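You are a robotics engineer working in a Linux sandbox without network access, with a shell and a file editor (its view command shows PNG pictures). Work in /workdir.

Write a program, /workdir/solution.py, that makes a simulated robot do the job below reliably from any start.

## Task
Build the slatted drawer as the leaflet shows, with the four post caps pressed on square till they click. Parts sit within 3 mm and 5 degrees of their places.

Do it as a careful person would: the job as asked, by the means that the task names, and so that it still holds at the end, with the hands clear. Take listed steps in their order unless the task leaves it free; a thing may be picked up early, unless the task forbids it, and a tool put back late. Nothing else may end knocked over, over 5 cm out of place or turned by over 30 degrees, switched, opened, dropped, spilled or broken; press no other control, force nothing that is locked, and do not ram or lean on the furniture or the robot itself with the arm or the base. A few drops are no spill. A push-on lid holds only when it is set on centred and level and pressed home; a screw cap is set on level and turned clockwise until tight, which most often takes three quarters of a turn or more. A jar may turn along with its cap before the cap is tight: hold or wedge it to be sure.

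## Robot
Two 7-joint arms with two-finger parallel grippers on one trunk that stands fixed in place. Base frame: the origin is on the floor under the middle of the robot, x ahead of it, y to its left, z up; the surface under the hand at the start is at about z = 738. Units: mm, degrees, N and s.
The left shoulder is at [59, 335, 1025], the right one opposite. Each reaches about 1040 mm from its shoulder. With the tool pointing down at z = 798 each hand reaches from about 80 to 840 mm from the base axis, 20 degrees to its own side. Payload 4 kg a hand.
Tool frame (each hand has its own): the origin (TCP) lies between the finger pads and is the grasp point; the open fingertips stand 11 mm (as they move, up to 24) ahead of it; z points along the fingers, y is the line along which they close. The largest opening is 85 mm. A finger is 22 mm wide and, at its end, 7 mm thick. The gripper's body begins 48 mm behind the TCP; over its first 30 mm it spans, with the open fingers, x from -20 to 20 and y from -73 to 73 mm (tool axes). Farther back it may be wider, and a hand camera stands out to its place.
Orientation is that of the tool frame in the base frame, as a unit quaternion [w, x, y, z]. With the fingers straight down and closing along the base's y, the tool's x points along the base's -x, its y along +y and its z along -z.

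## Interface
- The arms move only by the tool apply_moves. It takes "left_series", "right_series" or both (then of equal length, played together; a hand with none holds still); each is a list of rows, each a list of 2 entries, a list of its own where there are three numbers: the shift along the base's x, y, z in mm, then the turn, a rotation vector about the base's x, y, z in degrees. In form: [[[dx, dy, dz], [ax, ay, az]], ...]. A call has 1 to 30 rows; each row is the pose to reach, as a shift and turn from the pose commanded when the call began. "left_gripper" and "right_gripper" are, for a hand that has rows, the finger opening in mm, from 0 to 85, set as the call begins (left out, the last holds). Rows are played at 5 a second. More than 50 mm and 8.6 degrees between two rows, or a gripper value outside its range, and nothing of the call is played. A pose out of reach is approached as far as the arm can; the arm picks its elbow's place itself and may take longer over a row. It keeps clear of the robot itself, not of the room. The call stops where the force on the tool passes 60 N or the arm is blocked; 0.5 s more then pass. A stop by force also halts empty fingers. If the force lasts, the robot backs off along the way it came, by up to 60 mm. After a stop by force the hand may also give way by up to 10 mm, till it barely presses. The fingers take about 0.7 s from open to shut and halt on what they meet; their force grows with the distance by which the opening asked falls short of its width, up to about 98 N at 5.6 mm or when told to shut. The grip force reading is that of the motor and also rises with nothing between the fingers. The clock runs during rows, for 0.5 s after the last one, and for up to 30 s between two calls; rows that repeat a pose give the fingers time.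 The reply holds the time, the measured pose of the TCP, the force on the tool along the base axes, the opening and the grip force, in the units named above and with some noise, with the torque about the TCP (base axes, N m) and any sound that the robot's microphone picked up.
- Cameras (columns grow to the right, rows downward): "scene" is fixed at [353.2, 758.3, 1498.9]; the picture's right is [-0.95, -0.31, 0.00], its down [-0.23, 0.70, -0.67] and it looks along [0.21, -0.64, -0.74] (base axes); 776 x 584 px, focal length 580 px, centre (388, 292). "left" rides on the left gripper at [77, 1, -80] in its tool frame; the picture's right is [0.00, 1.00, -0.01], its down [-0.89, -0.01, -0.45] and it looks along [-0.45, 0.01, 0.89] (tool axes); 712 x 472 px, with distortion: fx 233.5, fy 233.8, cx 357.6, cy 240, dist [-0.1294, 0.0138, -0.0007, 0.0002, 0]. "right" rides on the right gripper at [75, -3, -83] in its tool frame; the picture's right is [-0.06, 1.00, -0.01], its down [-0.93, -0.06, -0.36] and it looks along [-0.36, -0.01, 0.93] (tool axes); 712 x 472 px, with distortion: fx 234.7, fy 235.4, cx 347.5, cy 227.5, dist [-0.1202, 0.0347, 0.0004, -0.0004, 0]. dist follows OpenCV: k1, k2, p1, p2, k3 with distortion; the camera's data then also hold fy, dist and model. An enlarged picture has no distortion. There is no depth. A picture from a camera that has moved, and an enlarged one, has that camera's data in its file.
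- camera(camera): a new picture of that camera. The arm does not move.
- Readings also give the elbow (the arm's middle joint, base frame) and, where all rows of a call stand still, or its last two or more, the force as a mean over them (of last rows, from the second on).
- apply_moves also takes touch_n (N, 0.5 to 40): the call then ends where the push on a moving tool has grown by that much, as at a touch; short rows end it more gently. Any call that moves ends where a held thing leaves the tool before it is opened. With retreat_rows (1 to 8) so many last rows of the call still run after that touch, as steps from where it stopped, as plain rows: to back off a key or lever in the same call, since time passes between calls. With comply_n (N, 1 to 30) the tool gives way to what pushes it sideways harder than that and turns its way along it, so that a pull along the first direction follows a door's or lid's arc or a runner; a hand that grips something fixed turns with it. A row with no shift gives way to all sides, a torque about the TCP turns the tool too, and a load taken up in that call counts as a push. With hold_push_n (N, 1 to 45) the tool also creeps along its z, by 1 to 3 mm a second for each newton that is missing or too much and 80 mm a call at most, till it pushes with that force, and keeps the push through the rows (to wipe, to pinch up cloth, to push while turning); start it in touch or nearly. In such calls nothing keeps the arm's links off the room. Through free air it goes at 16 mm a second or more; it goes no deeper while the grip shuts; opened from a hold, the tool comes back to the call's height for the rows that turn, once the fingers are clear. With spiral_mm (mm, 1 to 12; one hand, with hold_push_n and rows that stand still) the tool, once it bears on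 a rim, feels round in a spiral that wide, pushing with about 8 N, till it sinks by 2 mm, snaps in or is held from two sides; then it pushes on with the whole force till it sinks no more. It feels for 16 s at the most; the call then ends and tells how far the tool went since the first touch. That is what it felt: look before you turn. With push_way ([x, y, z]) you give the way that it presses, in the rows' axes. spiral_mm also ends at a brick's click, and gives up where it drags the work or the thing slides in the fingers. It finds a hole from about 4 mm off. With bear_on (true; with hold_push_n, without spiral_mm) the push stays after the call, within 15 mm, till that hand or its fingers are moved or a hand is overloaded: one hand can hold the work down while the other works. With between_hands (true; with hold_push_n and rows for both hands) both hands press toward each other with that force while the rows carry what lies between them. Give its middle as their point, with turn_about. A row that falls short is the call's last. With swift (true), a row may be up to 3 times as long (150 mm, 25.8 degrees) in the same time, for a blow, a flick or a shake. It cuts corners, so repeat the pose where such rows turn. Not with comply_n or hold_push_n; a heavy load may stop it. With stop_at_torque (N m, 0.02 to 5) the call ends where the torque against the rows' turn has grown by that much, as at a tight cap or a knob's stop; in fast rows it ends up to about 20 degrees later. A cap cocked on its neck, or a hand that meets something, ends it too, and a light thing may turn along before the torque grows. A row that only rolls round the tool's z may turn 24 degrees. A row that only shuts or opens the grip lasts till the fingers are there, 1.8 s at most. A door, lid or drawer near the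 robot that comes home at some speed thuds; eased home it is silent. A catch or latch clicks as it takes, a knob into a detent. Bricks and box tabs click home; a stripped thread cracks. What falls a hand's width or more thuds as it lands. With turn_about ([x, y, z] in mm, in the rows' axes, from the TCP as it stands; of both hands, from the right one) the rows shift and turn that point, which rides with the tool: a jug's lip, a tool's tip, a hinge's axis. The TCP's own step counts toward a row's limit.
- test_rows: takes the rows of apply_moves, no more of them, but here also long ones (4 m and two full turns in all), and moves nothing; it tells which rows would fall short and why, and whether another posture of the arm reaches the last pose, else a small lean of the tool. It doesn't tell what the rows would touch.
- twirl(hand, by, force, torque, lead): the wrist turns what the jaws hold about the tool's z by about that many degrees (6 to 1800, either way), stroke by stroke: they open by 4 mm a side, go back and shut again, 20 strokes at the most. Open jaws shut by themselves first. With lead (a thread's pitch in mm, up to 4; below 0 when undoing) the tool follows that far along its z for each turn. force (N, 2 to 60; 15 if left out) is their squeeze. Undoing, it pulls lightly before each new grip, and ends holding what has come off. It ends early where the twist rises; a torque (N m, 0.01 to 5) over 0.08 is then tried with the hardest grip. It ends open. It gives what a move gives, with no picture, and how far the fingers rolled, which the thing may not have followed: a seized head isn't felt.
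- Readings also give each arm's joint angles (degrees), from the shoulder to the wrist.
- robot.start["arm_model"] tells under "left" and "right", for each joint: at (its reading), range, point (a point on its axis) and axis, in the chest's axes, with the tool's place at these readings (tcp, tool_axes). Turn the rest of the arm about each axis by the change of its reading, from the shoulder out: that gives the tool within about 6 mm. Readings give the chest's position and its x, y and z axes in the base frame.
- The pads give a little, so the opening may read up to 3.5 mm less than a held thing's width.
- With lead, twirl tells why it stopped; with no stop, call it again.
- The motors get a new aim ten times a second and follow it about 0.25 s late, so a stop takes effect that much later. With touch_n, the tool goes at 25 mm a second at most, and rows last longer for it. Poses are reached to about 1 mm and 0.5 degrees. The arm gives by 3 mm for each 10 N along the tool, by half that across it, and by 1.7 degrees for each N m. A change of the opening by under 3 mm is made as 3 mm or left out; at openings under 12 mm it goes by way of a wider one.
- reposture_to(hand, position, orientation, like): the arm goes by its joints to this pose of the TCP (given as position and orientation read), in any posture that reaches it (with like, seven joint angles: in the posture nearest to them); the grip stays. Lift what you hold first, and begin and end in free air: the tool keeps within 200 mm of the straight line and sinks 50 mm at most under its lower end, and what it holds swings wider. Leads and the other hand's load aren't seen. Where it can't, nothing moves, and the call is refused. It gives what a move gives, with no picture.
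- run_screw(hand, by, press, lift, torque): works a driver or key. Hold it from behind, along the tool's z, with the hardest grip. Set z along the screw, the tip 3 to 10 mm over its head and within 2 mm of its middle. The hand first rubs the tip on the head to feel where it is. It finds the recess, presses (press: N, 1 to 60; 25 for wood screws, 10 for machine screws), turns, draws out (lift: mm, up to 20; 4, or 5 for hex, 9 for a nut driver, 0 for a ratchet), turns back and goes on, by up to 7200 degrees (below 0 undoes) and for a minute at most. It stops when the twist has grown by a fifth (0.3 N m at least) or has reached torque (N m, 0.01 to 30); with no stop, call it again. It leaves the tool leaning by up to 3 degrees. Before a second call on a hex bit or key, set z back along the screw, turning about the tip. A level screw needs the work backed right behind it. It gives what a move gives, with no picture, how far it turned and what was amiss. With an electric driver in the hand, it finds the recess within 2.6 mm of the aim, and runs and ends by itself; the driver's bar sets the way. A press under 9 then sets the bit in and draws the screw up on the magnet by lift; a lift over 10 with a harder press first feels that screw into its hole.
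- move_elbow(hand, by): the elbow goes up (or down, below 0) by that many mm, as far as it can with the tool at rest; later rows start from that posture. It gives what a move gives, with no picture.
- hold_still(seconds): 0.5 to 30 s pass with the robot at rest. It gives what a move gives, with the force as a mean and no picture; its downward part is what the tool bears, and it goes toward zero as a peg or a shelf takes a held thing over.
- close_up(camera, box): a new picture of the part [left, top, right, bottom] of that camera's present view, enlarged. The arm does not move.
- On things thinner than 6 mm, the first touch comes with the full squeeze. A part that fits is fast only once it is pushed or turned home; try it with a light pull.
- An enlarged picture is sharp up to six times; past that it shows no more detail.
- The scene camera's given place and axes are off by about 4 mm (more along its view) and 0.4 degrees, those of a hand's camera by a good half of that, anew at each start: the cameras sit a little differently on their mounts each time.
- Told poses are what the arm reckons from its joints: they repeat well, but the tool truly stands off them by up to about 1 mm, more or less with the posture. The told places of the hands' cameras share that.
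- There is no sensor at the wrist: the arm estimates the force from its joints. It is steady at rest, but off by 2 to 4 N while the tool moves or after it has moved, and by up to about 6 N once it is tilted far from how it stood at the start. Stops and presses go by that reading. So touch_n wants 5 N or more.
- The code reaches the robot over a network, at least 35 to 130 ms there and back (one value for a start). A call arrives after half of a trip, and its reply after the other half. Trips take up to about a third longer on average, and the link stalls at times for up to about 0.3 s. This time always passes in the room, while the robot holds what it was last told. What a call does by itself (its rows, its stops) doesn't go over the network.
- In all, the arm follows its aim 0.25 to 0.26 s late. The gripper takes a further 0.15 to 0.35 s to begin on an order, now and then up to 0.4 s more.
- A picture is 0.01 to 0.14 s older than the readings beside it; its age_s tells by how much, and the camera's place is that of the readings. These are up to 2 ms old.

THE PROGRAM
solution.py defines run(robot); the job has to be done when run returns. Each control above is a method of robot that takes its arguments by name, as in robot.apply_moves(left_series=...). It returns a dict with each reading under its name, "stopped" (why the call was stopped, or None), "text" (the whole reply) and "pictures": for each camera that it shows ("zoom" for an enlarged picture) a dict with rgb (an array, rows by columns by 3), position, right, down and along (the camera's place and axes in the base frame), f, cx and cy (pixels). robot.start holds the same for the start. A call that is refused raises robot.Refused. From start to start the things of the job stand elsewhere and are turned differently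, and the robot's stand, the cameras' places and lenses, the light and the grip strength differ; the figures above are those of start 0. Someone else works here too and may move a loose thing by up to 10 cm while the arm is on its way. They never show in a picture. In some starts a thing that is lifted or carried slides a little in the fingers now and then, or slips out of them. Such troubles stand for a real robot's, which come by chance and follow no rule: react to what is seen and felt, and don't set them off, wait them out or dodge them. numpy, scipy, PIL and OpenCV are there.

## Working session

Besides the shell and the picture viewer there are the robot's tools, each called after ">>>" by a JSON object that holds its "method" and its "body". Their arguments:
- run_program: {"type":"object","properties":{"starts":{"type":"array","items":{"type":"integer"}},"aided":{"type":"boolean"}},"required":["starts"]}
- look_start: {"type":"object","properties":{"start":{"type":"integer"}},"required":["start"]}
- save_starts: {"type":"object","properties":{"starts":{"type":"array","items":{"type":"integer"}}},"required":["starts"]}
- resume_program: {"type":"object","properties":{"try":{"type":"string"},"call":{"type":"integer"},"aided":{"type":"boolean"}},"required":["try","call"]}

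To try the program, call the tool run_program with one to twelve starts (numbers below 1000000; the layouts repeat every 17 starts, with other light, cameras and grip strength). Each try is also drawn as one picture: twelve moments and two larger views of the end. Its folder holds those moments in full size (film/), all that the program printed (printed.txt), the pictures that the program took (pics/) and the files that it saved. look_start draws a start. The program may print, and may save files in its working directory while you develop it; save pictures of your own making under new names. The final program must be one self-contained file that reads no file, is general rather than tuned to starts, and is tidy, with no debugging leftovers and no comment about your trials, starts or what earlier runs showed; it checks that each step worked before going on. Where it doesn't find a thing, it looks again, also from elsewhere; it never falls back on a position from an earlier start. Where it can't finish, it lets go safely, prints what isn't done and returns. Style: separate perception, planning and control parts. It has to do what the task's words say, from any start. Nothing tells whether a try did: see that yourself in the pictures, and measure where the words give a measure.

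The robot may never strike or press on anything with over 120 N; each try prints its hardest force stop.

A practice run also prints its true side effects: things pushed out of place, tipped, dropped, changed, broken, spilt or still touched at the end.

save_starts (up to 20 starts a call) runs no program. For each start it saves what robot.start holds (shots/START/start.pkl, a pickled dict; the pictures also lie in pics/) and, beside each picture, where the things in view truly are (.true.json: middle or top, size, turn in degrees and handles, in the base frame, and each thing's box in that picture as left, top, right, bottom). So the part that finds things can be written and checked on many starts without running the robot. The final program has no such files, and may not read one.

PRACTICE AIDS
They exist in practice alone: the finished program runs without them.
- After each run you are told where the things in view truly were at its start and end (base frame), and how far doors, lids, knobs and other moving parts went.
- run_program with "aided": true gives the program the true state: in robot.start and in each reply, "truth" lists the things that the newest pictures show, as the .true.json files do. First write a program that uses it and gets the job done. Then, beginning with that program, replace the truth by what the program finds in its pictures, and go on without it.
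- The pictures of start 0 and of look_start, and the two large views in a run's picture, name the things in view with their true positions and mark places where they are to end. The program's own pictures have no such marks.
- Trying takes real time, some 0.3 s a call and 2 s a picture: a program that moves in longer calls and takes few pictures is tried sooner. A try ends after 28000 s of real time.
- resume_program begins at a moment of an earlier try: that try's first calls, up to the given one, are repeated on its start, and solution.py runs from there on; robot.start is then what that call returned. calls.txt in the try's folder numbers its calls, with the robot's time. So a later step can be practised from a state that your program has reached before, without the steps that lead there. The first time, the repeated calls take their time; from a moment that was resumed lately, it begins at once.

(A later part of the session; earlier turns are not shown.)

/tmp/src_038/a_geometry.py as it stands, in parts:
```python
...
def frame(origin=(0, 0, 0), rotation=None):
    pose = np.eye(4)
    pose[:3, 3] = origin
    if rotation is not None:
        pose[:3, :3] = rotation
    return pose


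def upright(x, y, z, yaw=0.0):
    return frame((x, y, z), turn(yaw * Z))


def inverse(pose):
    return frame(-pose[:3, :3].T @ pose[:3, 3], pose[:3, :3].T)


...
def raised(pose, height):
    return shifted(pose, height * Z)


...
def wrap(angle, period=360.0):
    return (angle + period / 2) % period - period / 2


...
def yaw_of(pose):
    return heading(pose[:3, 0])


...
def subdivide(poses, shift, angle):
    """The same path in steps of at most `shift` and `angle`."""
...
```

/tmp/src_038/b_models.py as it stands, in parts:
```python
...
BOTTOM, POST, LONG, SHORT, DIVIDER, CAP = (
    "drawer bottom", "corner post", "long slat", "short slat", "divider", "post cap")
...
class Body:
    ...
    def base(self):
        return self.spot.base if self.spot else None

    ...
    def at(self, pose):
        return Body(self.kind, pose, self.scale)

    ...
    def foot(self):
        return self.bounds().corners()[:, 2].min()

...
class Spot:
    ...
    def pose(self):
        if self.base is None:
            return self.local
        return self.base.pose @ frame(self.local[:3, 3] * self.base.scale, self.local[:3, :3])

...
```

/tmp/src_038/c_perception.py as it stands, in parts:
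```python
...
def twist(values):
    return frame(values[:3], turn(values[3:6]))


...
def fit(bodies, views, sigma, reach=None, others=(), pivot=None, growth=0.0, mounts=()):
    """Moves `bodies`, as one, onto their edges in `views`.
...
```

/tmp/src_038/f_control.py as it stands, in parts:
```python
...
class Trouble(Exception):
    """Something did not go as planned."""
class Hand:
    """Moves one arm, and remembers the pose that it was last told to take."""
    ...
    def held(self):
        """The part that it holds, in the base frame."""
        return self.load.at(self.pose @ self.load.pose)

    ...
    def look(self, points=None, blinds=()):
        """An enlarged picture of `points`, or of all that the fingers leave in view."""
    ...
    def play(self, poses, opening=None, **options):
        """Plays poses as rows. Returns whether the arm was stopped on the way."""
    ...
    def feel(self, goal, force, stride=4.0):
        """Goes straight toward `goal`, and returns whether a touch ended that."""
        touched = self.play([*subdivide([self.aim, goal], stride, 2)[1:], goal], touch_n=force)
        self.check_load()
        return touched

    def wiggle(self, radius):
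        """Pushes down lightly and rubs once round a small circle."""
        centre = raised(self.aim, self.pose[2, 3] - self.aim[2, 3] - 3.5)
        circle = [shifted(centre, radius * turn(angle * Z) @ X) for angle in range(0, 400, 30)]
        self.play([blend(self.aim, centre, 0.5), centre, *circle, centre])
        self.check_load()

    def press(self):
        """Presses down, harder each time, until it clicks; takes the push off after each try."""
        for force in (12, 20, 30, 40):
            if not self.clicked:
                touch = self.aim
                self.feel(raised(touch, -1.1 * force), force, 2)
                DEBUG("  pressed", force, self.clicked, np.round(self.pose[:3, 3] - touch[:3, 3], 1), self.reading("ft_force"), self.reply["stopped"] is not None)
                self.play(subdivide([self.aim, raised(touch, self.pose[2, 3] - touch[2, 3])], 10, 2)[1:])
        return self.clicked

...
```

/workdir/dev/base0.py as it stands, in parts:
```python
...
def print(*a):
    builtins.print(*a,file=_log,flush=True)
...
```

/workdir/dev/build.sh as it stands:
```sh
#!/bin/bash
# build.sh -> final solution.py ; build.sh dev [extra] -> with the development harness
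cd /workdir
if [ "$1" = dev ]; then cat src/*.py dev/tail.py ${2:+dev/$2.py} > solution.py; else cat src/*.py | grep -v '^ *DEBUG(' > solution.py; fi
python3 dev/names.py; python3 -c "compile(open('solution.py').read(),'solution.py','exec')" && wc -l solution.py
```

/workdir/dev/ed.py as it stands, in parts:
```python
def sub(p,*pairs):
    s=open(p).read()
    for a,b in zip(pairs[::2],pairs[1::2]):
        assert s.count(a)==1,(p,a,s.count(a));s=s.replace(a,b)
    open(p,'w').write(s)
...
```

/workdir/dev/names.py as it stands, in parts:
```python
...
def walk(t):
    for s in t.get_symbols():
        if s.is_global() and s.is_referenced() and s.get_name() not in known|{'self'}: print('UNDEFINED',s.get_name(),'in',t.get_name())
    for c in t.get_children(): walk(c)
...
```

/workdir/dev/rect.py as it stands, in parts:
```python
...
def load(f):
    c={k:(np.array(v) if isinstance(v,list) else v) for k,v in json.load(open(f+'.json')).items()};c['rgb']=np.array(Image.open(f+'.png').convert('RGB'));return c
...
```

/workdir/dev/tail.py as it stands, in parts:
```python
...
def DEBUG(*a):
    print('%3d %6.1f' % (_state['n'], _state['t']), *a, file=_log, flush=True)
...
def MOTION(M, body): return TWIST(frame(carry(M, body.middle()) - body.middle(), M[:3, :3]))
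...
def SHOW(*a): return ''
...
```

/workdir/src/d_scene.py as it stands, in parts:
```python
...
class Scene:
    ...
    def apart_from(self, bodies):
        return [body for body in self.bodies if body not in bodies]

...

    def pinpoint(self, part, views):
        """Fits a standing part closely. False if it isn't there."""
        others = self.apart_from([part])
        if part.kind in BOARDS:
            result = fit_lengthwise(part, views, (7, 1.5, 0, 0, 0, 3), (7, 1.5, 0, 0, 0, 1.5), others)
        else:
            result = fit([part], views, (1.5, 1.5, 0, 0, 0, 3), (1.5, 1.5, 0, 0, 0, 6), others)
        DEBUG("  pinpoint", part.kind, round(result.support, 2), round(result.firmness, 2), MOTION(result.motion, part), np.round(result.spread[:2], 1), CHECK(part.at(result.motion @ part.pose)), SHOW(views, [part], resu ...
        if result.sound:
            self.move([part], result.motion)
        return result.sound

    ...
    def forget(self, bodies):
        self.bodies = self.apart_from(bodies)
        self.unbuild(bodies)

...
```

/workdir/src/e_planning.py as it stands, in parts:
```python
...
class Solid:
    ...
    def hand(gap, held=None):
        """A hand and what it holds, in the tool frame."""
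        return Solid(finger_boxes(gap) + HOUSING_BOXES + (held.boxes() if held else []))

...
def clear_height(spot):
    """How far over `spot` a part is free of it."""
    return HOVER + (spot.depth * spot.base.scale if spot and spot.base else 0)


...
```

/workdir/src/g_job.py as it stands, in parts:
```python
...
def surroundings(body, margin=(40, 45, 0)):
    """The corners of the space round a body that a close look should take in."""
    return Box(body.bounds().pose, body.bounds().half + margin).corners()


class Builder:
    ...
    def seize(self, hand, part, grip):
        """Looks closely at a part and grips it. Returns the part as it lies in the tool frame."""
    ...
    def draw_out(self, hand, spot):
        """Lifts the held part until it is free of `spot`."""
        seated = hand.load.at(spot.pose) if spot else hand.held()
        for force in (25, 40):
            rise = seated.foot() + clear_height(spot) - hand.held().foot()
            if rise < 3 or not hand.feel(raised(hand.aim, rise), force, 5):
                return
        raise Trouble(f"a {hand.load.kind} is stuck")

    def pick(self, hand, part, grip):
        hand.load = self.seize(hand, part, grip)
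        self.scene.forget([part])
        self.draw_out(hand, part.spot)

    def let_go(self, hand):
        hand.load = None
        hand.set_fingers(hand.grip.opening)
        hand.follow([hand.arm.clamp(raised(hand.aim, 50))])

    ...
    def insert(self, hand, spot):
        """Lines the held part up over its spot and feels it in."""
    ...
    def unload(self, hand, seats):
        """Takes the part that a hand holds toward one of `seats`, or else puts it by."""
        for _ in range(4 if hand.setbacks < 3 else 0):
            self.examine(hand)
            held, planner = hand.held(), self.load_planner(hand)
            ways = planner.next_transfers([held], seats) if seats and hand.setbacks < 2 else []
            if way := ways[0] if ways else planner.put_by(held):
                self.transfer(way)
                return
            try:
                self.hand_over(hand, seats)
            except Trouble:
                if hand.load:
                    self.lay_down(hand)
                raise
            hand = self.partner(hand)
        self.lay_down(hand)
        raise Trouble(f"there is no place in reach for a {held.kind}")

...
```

```bash
cd /workdir && python3 - <<'E'
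import sys;sys.path.insert(0,'dev')
from ed import sub
sub('src/g_job.py','''        """Lifts the held part until it is free of `spot`."""
        seated = hand.load.at(spot.pose) if spot else hand.held()
        for force in (25, 40):
            rise = seated.foot() + clear_height(spot) - hand.held().foot()
            if rise < 3 or not hand.feel(raised(hand.aim, rise), force, 5):
                return
        raise Trouble(f"a {hand.load.kind} is stuck")

    def pick(self, hand, part, grip):
        hand.load = self.seize(hand, part, grip)
        self.scene.forget([part])
''','''        """Lifts the held part free of `spot`. Where it binds there, it is set down again and eased."""
        start, seated = hand.aim, hand.load.at(spot.pose) if spot else hand.held()
        for force in (25, 40, 40, 40):
            rise = seated.foot() + clear_height(spot) - hand.held().foot()
            if rise > 3 and hand.feel(raised(hand.aim, rise), force, 5):
                continue
            if not (spot and spot.base and self.scene.came_along(spot, hand.held(), hand.look(surroundings(seated)))):
                return
            hand.feel(raised(start, 3), 10, 3)
            hand.wiggle(1.2)
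        self.let_go(hand)
        raise Trouble(f"a {seated.kind} is stuck")

    def pick(self, hand, part, grip):
        hand.load = self.seize(hand, part, grip)
        self.scene.forget([part])
        if part.kind == POST:   # a tenon that stands askew binds in its socket
            skew = wrap(yaw_of(part.pose) - yaw_of(part.spot.pose), 90)
            DEBUG("  skew", round(skew, 1))
            hand.play(subdivide([hand.aim, part.pose @ upright(0, 0, 0, -skew) @ inverse(part.pose) @ hand.aim], 4, 4))
''','''        for _ in range(4 if hand.setbacks < 3 else 0):
''','''        kind = hand.load.kind
        for _ in range(4 if hand.setbacks < 3 else 0):
''','in reach for a {held.kind}','in reach for a {kind}')
sub('src/d_scene.py','''    def pinpoint(self, part, views):
''','''    def came_along(self, spot, held, view):
        """Whether a part that was lifted out of `spot` has taken along what it stood in."""
        group = self.group(spot.base)
        others = [*self.apart_from(group), held]
        resting = fit(group, [view], (1.5, 1.5, 0.7, 0.1, 0.1, 2), (1.5, 1.5, 0, 0, 0, 7), others, spot.pose)
        rise = held.pose[2, 3] - spot.pose[2, 3] - 4
        hanging = fit([body.at(raised(body.pose, rise)) for body in group], [view], (1, 1, 4, 5, 5, 3),
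                      (0, 0, 6, 10, 10, 6), others, raised(spot.pose, rise))
        DEBUG("  came along?", spot.base.kind, held.kind, round(resting.support, 2), round(hanging.support, 2), MOTION(hanging.motion, spot.base), SHOW([view], group, resting.motion, [held]))
        return hanging.sound and hanging.support > resting.support + 0.15

    def pinpoint(self, part, views):
''')
E
sed -n '/^def subdivide/,/^def lean/p' src/a_geometry.py; cat dev/names.py; cat dev/x7.py; cat dev/x5.py
```

```text
def subdivide(poses, shift, angle):
    """The same path in steps of at most `shift` and `angle`."""
    path = [poses[0]]
    for a, b in zip(poses, poses[1:]):
        count = max(1, int(np.ceil(max(np.divide(difference(a, b), (shift, angle))))))
        path += [blend(a, b, (k + 1) / count) for k in range(count)]
    return path


def lean_and_spin(rotation):
# undefined globals / attributes never defined / unused definitions
import ast,builtins,symtable,re,sys,glob
src=''.join(open(f).read() for f in sorted(glob.glob('/workdir/src/*.py')))
final='\n'.join(l for l in src.split('\n') if not re.match(r' *DEBUG\(',l))
top=symtable.symtable(final,'s','exec');known={s.get_name() for s in top.get_symbols() if s.is_assigned() or s.is_imported() or s.is_namespace()}|set(dir(builtins))
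def walk(t):
    for s in t.get_symbols():
        if s.is_global() and s.is_referenced() and s.get_name() not in known|{'self'}: print('UNDEFINED',s.get_name(),'in',t.get_name())
    for c in t.get_children(): walk(c)
walk(top)
tree=ast.parse(final)
defs={n.name for n in ast.walk(tree) if isinstance(n,(ast.FunctionDef,ast.ClassDef))}|{n.attr for n in ast.walk(tree) if isinstance(n,ast.Attribute) and isinstance(n.ctx,ast.Store)}|{n.id for n in ast.walk(tree) if isinstance(n,ast.Name) and isinstance(n.ctx,ast.Store)}
for n in ast.walk(tree):
    if isinstance(n,ast.Attribute) and n.attr not in defs and ast.unparse(n.value).split('.')[-1] in ('self','scene','hand','other','planner','arm','part','giver','taker','grip','way','spot','seat'): print('NO ATTRIBUTE',ast.unparse(n))
used={n.attr for n in ast.walk(tree) if isinstance(n,ast.Attribute) and isinstance(n.ctx,ast.Load)}|{n.id for n in ast.walk(tree) if isinstance(n,ast.Name) and isinstance(n.ctx,ast.Load)}
un=sorted(defs-used-{'run','_','__init__'})
if un: print('unused',un)

# experiment: begins afresh from a moment of an earlier try; the start's data come from dev/states/start.pkl
_init = Builder.__init__
def _resumed(self, robot):
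    now = robot.start; robot.start = pickle.load(open('/workdir/dev/start.pkl', 'rb')); _init(self, robot)
    for h in self.hands: h.reply = now; h.aim = h.pose; h.opening = h.gap
Builder.__init__ = _resumed

# experiment: lets some parts fall on their way, to exercise the recovery
_x = dict(n=Counter(), rng=None, armed=False); _pick = Builder.pick; _follow = Hand.follow
def pick(self, hand, part, grip):
    _pick(self, hand, part, grip)
    if _x['rng'] is None:
        rng = _x['rng'] = np.random.default_rng(int(self.scene.scale * 1e7))
        _x['plan'] = {k: rng.integers(KIT[k]) for k in rng.choice([POST, LONG, SHORT, DIVIDER, CAP], 3, replace=False)}; DEBUG('PLAN', _x['plan'])
    _x['armed'] = _x['plan'].get(part.kind) == _x['n'][part.kind]; _x['n'][part.kind] += 1
def follow(self, poses, opening=None):
    if _x['armed'] and self.load and len(poses) > 3:
        _x['armed'] = False; route = pace([self.aim, *poses]); k = _x['rng'].integers(2, max(3, len(route) - 3)); kind = self.load.kind
        self.play(route[:k]); self.load = None
        self.play(route[k:k + 3], min(85, self.grip.opening + 12)); self.set_fingers(0)
        raise Trouble('INDUCED fall of a %s at %d/%d' % (kind, k, len(route)))
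    _follow(self, poses, opening)
Builder.pick = pick; Hand.follow = follow
```

```bash
cd /workdir && python3 - <<'E'
import sys;sys.path.insert(0,'dev')
from ed import sub
sub('src/g_job.py','''            if not (spot and spot.base and self.scene.came_along(spot, hand.held(), hand.look(surroundings(seated)))):
                return
''','''            risen = hand.aim[2, 3] - start[2, 3]
            if not (spot and spot.base and risen > 22
                    and self.scene.came_along(spot, hand.held(), risen, hand.look(surroundings(seated)))):
                return
''','''            hand.play(subdivide([hand.aim, part.pose @ upright(0, 0, 0, -skew) @ inverse(part.pose) @ hand.aim], 4, 4))
''','''            hand.twist(part.pose, -skew)
''')
sub('src/d_scene.py','''    def came_along(self, spot, held, view):
        """Whether a part that was lifted out of `spot` has taken along what it stood in."""
''','''    def came_along(self, spot, held, rise, view):
        """Whether a part that was lifted by `rise` out of `spot` has taken along what it stood in."""
''','''        rise = held.pose[2, 3] - spot.pose[2, 3] - 4
        hanging = fit([body.at(raised(body.pose, rise)) for body in group], [view], (1, 1, 4, 5, 5, 3),
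                      (0, 0, 6, 10, 10, 6), others, raised(spot.pose, rise))
''','''        hanging = fit([body.at(raised(body.pose, rise - 4)) for body in group], [view], (1, 1, 4, 5, 5, 3),
                      (0, 0, 4, 10, 10, 6), others, raised(spot.pose, rise - 4))
''')
sub('src/f_control.py','''    def press(self):
''','''    def twist(self, pivot, angle):
        """Turns about the z axis of `pivot`."""
        self.play(subdivide([self.aim, pivot @ upright(0, 0, 0, angle) @ inverse(pivot) @ self.aim], 4, 4)[1:])

    def press(self):
''')
E
cat > dev/x11.py <<'E'

# experiment: twists posts too far, so that they bind in the holder; ends after the posts
_twist = Hand.twist
Hand.twist = lambda self, pivot, angle: _twist(self, pivot, angle - np.sign(angle) * (10 if self.held().pose[2, 3] - _B[0].scene.bottom.pose[2, 3] > -50 else 0))
_B = []; _gb = Builder.get_bearings
def gb(self):
    _gb(self); _B.append(self); self.steps = self.steps[:1]; self.inspect = lambda: None
Builder.get_bearings = gb
E
dev/build.sh dev x11; cat runs/0[2-4]*/log.txt | grep "sunk corner" | awk '{print $6,$7}' | sort | uniq -c
```

```text
2809 solution.py
    543 (0, 0)
      5 (1.5, 0)
```

>>> {"method": "run_program", "body": {"starts": [1012,1013,372,373,374], "aided": true}}

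```text
start 1012: the program ran to its end; ended at 285 s after 163 calls; force stops 0; side effects: none; picture: runs/053_start1012/film.png
truly, at the start (base frame, mm): drawer bottom middle [572.0, 83.0, 746.0], turned -96.0 degrees; corner post middle [604.0, -214.0, 798.0], turned 127.0 degrees; corner post middle [637.0, -259.0, 798.0], turned 34.0 degrees; corner post middle [670.0, -305.0, 798.0], turned 122.0 degrees; corner post middle [704.0, -351.0, 798.0], turned 132.0 degrees; long slat middle [409.0, 439.0, 771.0], turned 81.0 degrees; long slat middle [442.0, 434.0, 771.0], turned 81.0 degrees; long slat middle [475.0, 429.0, 771.0], turned 81.0 degrees; long slat middle [508.0, 424.0, 771.0], turned 81.0 degrees; short slat middle [612.0, 401.0, 771.0], turned 77.0 degrees; short slat middle [644.0, 394.0, 771.0], turned 77.0 degrees; short slat middle [677.0, 386.0, 771.0], turned -104.0 degrees; short slat middle [709.0, 379.0, 771.0], turned 77.0 degrees; divider middle [741.0, 372.0, 795.0], turned 77.0 degrees; post cap middle [678.0, -19.0, 744.0], turned -102.0 degrees; post cap middle [440.0, -238.0, 744.0], turned 63.0 degrees
truly, at the end (base frame, mm): drawer bottom middle [573.0, 83.0, 746.0], turned -96.0 degrees; corner post middle [652.0, 188.0, 796.0], turned 175.0 degrees; corner post middle [516.0, 202.0, 796.0], turned -96.0 degrees; corner post middle [493.0, -21.0, 796.0], turned -6.0 degrees; corner post middle [629.0, -35.0, 796.0], turned 84.0 degrees; long slat middle [409.0, 439.0, 771.0], turned 81.0 degrees; long slat middle [442.0, 434.0, 771.0], turned 81.0 degrees; long slat middle [475.0, 429.0, 771.0], turned 81.0 degrees; long slat middle [508.0, 424.0, 771.0], turned 81.0 degrees; short slat middle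 [612.0, 401.0, 771.0], turned 77.0 degrees; short slat middle [644.0, 394.0, 771.0], turned 77.0 degrees; short slat middle [677.0, 386.0, 771.0], turned -104.0 degrees; short slat middle [709.0, 379.0, 771.0], turned 77.0 degrees; divider middle [741.0, 372.0, 795.0], turned 77.0 degrees; post cap middle [678.0, -19.0, 744.0], turned -102.0 degrees; post cap middle [440.0, -238.0, 744.0], turned 63.0 degrees
The drawer is built, and all four caps have clicked.

start 1013: the program ran to its end; ended at 283 s after 164 calls; force stops 0; side effects: none; picture: runs/053_start1013/film.png
truly, at the start (base frame, mm): drawer bottom middle [583.0, 39.0, 746.0], turned -102.0 degrees; corner post middle [639.0, -201.0, 796.0], turned -19.0 degrees; corner post middle [625.0, -254.0, 796.0], turned -15.0 degrees; corner post middle [611.0, -306.0, 796.0], turned 159.0 degrees; corner post middle [596.0, -359.0, 796.0], turned -99.0 degrees; long slat middle [382.0, 342.0, 770.0], turned 82.0 degrees; long slat middle [414.0, 338.0, 770.0], turned 82.0 degrees; long slat middle [446.0, 333.0, 770.0], turned 82.0 degrees; long slat middle [477.0, 329.0, 770.0], turned 82.0 degrees; short slat middle [600.0, 335.0, 770.0], turned 97.0 degrees; short slat middle [632.0, 339.0, 770.0], turned 97.0 degrees; short slat middle [664.0, 343.0, 770.0], turned 97.0 degrees; short slat middle [695.0, 346.0, 770.0], turned 97.0 degrees; divider middle [727.0, 350.0, 793.0], turned 97.0 degrees; post cap middle [434.0, 76.0, 744.0], turned -145.0 degrees; post cap middle [739.0, -440.0, 744.0], turned 173.0 degrees
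truly, at the end (base frame, mm): drawer bottom middle [583.0, 38.0, 746.0], turned -102.0 degrees; corner post middle [495.0, -53.0, 794.0], turned -12.0 degrees; corner post middle [541.0, 158.0, 794.0], turned -102.0 degrees; corner post middle [670.0, 130.0, 794.0], turned 168.0 degrees; corner post middle [624.0, -82.0, 794.0], turned 78.0 degrees; long slat middle [382.0, 342.0, 770.0], turned 82.0 degrees; long slat middle [414.0, 338.0, 770.0], turned 82.0 degrees; long slat middle [446.0, 333.0, 770.0], turned 82.0 degrees; long slat middle [477.0, 329.0, 770.0], turned 82.0 degrees; short slat middle [600.0, 335.0, 770.0], turned 97.0 degrees; short slat middle [632.0, 339.0, 770.0], turned 97.0 degrees; short slat middle [664.0, 343.0, 770.0], turned 97.0 degrees; short slat middle [695.0, 346.0, 770.0], turned 97.0 degrees; divider middle [727.0, 350.0, 793.0], turned 97.0 degrees; post cap middle [434.0, 76.0, 744.0], turned -145.0 degrees; post cap middle [739.0, -440.0, 744.0], turned 173.0 degrees
The drawer is built, and all four caps have clicked.

start 372: the program ran to its end; ended at 349 s after 204 calls; force stops 0; side effects: none; picture: runs/053_start372/film.png
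truly, at the start (base frame, mm): drawer bottom middle [596.0, -92.0, 745.0], turned -2.0 degrees; corner post middle [555.0, -307.0, 801.0], turned -93.0 degrees; corner post middle [552.0, -368.0, 801.0], turned -93.0 degrees; corner post middle [549.0, -429.0, 801.0], turned -3.0 degrees; corner post middle [546.0, -491.0, 801.0], turned 90.0 degrees; long slat middle [504.0, 216.0, 772.0], turned 66.0 degrees; long slat middle [537.0, 201.0, 772.0], turned 66.0 degrees; long slat middle [570.0, 187.0, 772.0], turned 66.0 degrees; long slat middle [603.0, 173.0, 772.0], turned 66.0 degrees; short slat middle [645.0, 107.0, 772.0], turned 82.0 degrees; short slat middle [680.0, 101.0, 772.0], turned 82.0 degrees; short slat middle [716.0, 96.0, 772.0], turned 82.0 degrees; short slat middle [751.0, 91.0, 772.0], turned 82.0 degrees; divider middle [787.0, 86.0, 799.0], turned 82.0 degrees; post cap middle [736.0, -411.0, 743.0], turned -162.0 degrees; post cap middle [544.0, -573.0, 743.0], turned 56.0 degrees
truly, at the end (base frame, mm): drawer bottom middle [597.0, -91.0, 745.0], turned -3.0 degrees; corner post middle [722.0, -23.0, 799.0], turned 177.0 degrees; corner post middle [472.0, -160.0, 799.0], turned -3.0 degrees; corner post middle [715.0, -171.0, 799.0], turned 87.0 degrees; corner post middle [479.0, -11.0, 799.0], turned -93.0 degrees; long slat middle [504.0, 216.0, 772.0], turned 66.0 degrees; long slat middle [537.0, 201.0, 772.0], turned 66.0 degrees; long slat middle [570.0, 187.0, 772.0], turned 66.0 degrees; long slat middle [603.0, 173.0, 772.0], turned 66.0 degrees; short slat middle [645.0, 107.0, 772.0], turned 82.0 degrees; short slat middle [680.0, 101.0, 772.0], turned 82.0 degrees; short slat middle [716.0, 96.0, 772.0], turned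 82.0 degrees; short slat middle [751.0, 91.0, 772.0], turned 82.0 degrees; divider middle [787.0, 86.0, 799.0], turned 82.0 degrees; post cap middle [736.0, -411.0, 743.0], turned -162.0 degrees; post cap middle [544.0, -573.0, 743.0], turned 56.0 degrees
The drawer is built, and all four caps have clicked.

start 373: the program ran to its end; ended at 305 s after 165 calls; force stops 0; side effects: none; picture: runs/053_start373/film.png
truly, at the start (base frame, mm): drawer bottom middle [526.0, 36.0, 752.0], turned -95.0 degrees; corner post middle [545.0, -175.0, 808.0], turned -14.0 degrees; corner post middle [527.0, -234.0, 808.0], turned -112.0 degrees; corner post middle [510.0, -293.0, 808.0], turned -112.0 degrees; corner post middle [492.0, -352.0, 808.0], turned 160.0 degrees; long slat middle [409.0, 344.0, 779.0], turned 86.0 degrees; long slat middle [445.0, 342.0, 779.0], turned 86.0 degrees; long slat middle [481.0, 340.0, 779.0], turned 86.0 degrees; long slat middle [517.0, 338.0, 779.0], turned 86.0 degrees; short slat middle [570.0, 287.0, 779.0], turned 83.0 degrees; short slat middle [605.0, 283.0, 779.0], turned 83.0 degrees; short slat middle [641.0, 278.0, 779.0], turned 83.0 degrees; short slat middle [677.0, 274.0, 779.0], turned 83.0 degrees; divider middle [712.0, 270.0, 806.0], turned 83.0 degrees; post cap middle [328.0, -95.0, 750.0], turned -98.0 degrees; post cap middle [322.0, 26.0, 750.0], turned 57.0 degrees
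truly, at the end (base frame, mm): drawer bottom middle [528.0, 37.0, 752.0], turned -95.0 degrees; corner post middle [612.0, 152.0, 806.0], turned 175.0 degrees; corner post middle [591.0, -91.0, 806.0], turned 85.0 degrees; corner post middle [465.0, 166.0, 806.0], turned -95.0 degrees; corner post middle [443.0, -77.0, 806.0], turned -5.0 degrees; long slat middle [409.0, 344.0, 779.0], turned 86.0 degrees; long slat middle [445.0, 342.0, 779.0], turned 86.0 degrees; long slat middle [481.0, 340.0, 779.0], turned 86.0 degrees; long slat middle [517.0, 338.0, 779.0], turned 86.0 degrees; short slat middle [570.0, 287.0, 779.0], turned 83.0 degrees; short slat middle [605.0, 283.0, 779.0], turned 83.0 degrees; short slat middle [641.0, 278.0, 779.0], turned 83.0 degrees; short slat middle [677.0, 274.0, 779.0], turned 83.0 degrees; divider middle [712.0, 270.0, 806.0], turned 83.0 degrees; post cap middle [328.0, -95.0, 750.0], turned -98.0 degrees; post cap middle [322.0, 26.0, 750.0], turned 57.0 degrees
The drawer is built, and all four caps have clicked.

start 374: the program ran to its end; ended at 225 s after 122 calls; force stops 0; side effects: none; picture: runs/053_start374/film.png
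truly, at the start (base frame, mm): drawer bottom middle [531.0, 40.0, 747.0], turned -85.0 degrees; corner post middle [680.0, -174.0, 798.0], turned 140.0 degrees; corner post middle [645.0, -216.0, 798.0], turned 44.0 degrees; corner post middle [610.0, -258.0, 798.0], turned -40.0 degrees; corner post middle [575.0, -300.0, 798.0], turned -42.0 degrees; long slat middle [432.0, 406.0, 771.0], turned 74.0 degrees; long slat middle [463.0, 397.0, 771.0], turned 74.0 degrees; long slat middle [494.0, 389.0, 771.0], turned 74.0 degrees; long slat middle [525.0, 380.0, 771.0], turned 74.0 degrees; short slat middle [694.0, 316.0, 771.0], turned 71.0 degrees; short slat middle [725.0, 305.0, 771.0], turned 71.0 degrees; short slat middle [755.0, 294.0, 771.0], turned 71.0 degrees; short slat middle [785.0, 284.0, 771.0], turned 71.0 degrees; divider middle [816.0, 273.0, 795.0], turned 71.0 degrees; post cap middle [564.0, -158.0, 745.0], turned -4.0 degrees; post cap middle [326.0, -105.0, 745.0], turned 94.0 degrees
truly, at the end (base frame, mm): drawer bottom middle [531.0, 40.0, 747.0], turned -85.0 degrees; corner post middle [586.0, 155.0, 796.0], turned -175.0 degrees; corner post middle [607.0, -62.0, 796.0], turned 96.0 degrees; corner post middle [474.0, -75.0, 796.0], turned 6.0 degrees; corner post middle [454.0, 143.0, 796.0], turned -85.0 degrees; long slat middle [432.0, 406.0, 771.0], turned 74.0 degrees; long slat middle [463.0, 397.0, 771.0], turned 74.0 degrees; long slat middle [494.0, 389.0, 771.0], turned 74.0 degrees; long slat middle [525.0, 380.0, 771.0], turned 74.0 degrees; short slat middle [694.0, 316.0, 771.0], turned 71.0 degrees; short slat middle [725.0, 305.0, 771.0], turned 71.0 degrees; short slat middle [755.0, 294.0, 771.0], turned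 71.0 degrees; short slat middle [785.0, 284.0, 771.0], turned 71.0 degrees; divider middle [816.0, 273.0, 795.0], turned 71.0 degrees; post cap middle [564.0, -158.0, 745.0], turned -4.0 degrees; post cap middle [326.0, -105.0, 745.0], turned 94.0 degrees
The drawer is built, and all four caps have clicked.
```

```bash
cd /workdir && for r in runs/053*; do echo == $r; grep -E "came along|skew|TROUBLE|heard: thud" $r/log.txt | cut -c1-130 | sed 's/corner post//'; done
```

```text
== runs/053_start1012
 62  117.9   skew 1.0
 65  121.2   came along? post holder  0.91 0.37 [8.3 -0.3 8.5 | -11.1 -0.6 8.1] 
 78  147.8 TROUBLE a  is not where it was seen
117  202.7   skew -0.1
120  206.0   came along? post holder  0.99 0.58 [-7.8 0.2 -16.8 | 4.0 6.3 -2.3] 
133  231.9   skew 0.2
136  235.2   came along? post holder  0.99 0.54 [5.8 3.6 -1.7 | 6.2 -10.1 4.6] 
148  257.4   skew 1.0
151  260.7   came along? post holder  0.12 1.0 [-7.0 -20.4 -12.1 | -15.4 1.8 8.4] 
155  269.9   came along? post holder  1.0 0.61 [-11.2 -6.4 -5.1 | 3.0 -1.1 9.2] 
== runs/053_start1013
 63  120.3   skew -6.3
 66  123.2   came along? post holder  0.95 0.5 [1.5 -8.0 -10.5 | -9.1 2.2 -2.2] 
 86  164.1   skew 0.2
 89  167.5   came along? post holder  0.98 0.99 [2.6 -0.5 -28.4 | -0.0 -0.2 4.2] 
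101  189.4   skew 5.3
104  192.5   came along? post holder  0.93 0.31 [1.9 -15.9 -29.2 | -17.3 -4.1 0.7] 
114  211.1 TROUBLE a  is not where it was seen
153  265.3   skew -1.1
156  268.6   came along? post holder  1.0 0.53 [-5.6 8.4 -22.5 | 10.4 0.9 -5.6] 
== runs/053_start372
 63  126.0   skew -0.5
 66  129.3   came along? post holder  0.33 0.98 [-14.7 10.3 -11.4 | 9.0 -1.4 -10.0] 
 70  138.7   came along? post holder  0.39 0.44 [-3.5 2.9 -6.3 | 0.3 -9.6 -7.9] 
 82  161.5 TROUBLE a  is not where it was seen
118  208.4 TROUBLE a  is not where it was seen
158  262.9   skew -0.2
161  266.4   came along? post holder  0.91 0.55 [-2.0 0.3 -6.0 | -0.7 0.7 -4.7] 
173  291.7   skew 0.4
176  295.1   came along? post holder  0.92 0.48 [-9.4 -0.2 -1.8 | -4.0 7.3 2.5] 
188  317.9   skew 0.8
191  321.5   came along? post holder  0.26 0.99 [-13.6 -4.0 -9.8 | -7.8 0.2 9.4] 
195  329.8   came along? post holder  0.89 0.27 [1.8 -7.8 -20.3 | -11.0 -7.4 2.2] 
== runs/053_start373
 63  123.0   skew 2.1
 66  126.2   came along? post holder  0.91 0.39 [3.5 -4.2 8.3 | -3.7 6.8 5.4] 
 81  161.3 TROUBLE a  is not where it was seen
122  222.6   skew -0.4
125  226.0   came along? post holder  0.91 0.5 [2.8 -3.4 0.0 | -3.4 -4.8 -3.7] 
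138  254.4   skew -0.1
141  257.8   came along? post holder  0.97 0.55 [9.3 -9.6 -18.9 | -9.6 -4.6 -2.9] 
154  284.0   skew -0.0
157  287.4   came along? post holder  1.0 0.51 [-1.6 -7.0 -8.1 | -8.2 4.2 -2.6] 
== runs/053_start374
 63  126.2   skew -0.2
 66  129.6   came along? post holder  0.98 0.67 [-1.0 0.4 -5.5 | -2.3 -2.6 -4.5] 
 81  157.2   skew -5.7
 84  160.4   came along? post holder  1.0 0.51 [-3.1 13.4 -7.7 | 16.0 2.3 -2.8] 
 96  180.8   skew -0.2
 99  184.2   came along? post holder  1.0 0.51 [-2.0 8.3 0.7 | 13.2 4.1 -2.8] 
111  204.7   skew -2.2
114  207.8   came along? post holder  1.0 0.41 [0.2 2.0 -0.5 | 7.6 3.3 -3.8] 
```

```bash
cd /workdir && python3 - <<'E'
import sys;sys.path.insert(0,'dev')
from ed import sub
sub('src/d_scene.py','''        group = self.group(spot.base)
        others = [*self.apart_from(group), held]
''','''        group, lift = self.group(spot.base), frame((rise - 4) * Z)
        others = [*self.apart_from(group), held]
''','''        hanging = fit([body.at(raised(body.pose, rise - 4)) for body in group], [view], (1, 1, 4, 5, 5, 3),
                      (0, 0, 4, 10, 10, 6), others, raised(spot.pose, rise - 4))
''','''        hanging = fit([body.at(lift @ body.pose) for body in group], [view], (1, 1, 4, 5, 5, 3),
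                      (0, 0, 4, 10, 10, 6), others, lift @ spot.pose)
        height = (hanging.motion @ lift @ spot.pose - spot.pose)[2, 3]
''','MOTION(hanging.motion, spot.base)','round(height)','''        return hanging.sound and hanging.support > resting.support + 0.15
''','''        return height > 12 and hanging.support > max(0.65, resting.support + 0.15)
''')
E
cat > dev/unbound.py <<'E'
# names that may be read before they are bound
import ast,glob,re
src=''.join(open(f).read() for f in sorted(glob.glob('/workdir/src/*.py')))
tree=ast.parse('\n'.join(l for l in src.split('\n') if not re.match(r' *DEBUG\(',l)))
COMP=(ast.ListComp,ast.SetComp,ast.DictComp,ast.GeneratorExp)
def stores(n): return {m.id for m in ast.walk(n) if isinstance(m,ast.Name) and isinstance(m.ctx,ast.Store)}
def expr(n,B,F,loc):
    if n is None: return B
    inner={a.arg for m in ast.walk(n) if isinstance(m,ast.Lambda) for a in m.args.args}|{x for m in ast.walk(n) if isinstance(m,COMP) for g in m.generators for x in stores(g.target)}
    wal={m.target.id for m in ast.walk(n) if isinstance(m,ast.NamedExpr)}
    for m in ast.walk(n):
        if isinstance(m,ast.Name) and isinstance(m.ctx,ast.Load) and m.id in loc and m.id not in B|inner|wal: print('maybe unbound',m.id,'in',F.name,m.lineno)
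    return B|wal
def block(body,B,F,loc):
    for s in body:
        if B is None: return None
        if isinstance(s,ast.FunctionDef): B=B|{s.name}
        elif isinstance(s,ast.If):
            B=expr(s.test,B,F,loc);r=[x for x in(block(s.body,B,F,loc),block(s.orelse,B,F,loc)) if x is not None];B=set.intersection(*r) if r else None
        elif isinstance(s,ast.For): B=expr(s.iter,B,F,loc);block(s.body,B|stores(s.target),F,loc)
        elif isinstance(s,ast.While): B=expr(s.test,B,F,loc);block(s.body,B,F,loc)
        elif isinstance(s,ast.With): block(s.body,B,F,loc)
        elif isinstance(s,ast.Try):
            r=[x for x in [block(s.body,B,F,loc)]+[block(h.body,B|{h.name},F,loc) for h in s.handlers] if x is not None];block(s.finalbody,B,F,loc);B=set.intersection(*r) if r else None
        elif isinstance(s,ast.Assign): B=expr(s,B,F,loc)|{x for t in s.targets for x in stores(t)}
        else:
            B=expr(s,B,F,loc)
            if isinstance(s,(ast.Return,ast.Raise,ast.Continue,ast.Break)): return None
    return B
for F in ast.walk(tree):
    if isinstance(F,ast.FunctionDef):
        a=F.args;block(F.body,{x.arg for x in a.args+a.kwonlyargs+[y for y in(a.vararg,a.kwarg) if y]},F,stores(F))
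E
python3 dev/unbound.py; dev/build.sh dev
```

```text
maybe unbound supports in fit 718
maybe unbound supports in fit 718
maybe unbound spread in fit 718
maybe unbound speeds in pace 1603
maybe unbound speeds in pace 1603
maybe unbound strength in solve 622
maybe unbound miss in solve 622
maybe unbound spread in solve 625
maybe unbound answer in calibrate 1269
maybe unbound answer in calibrate 1271
maybe unbound answer in calibrate 1272
2802 solution.py
```

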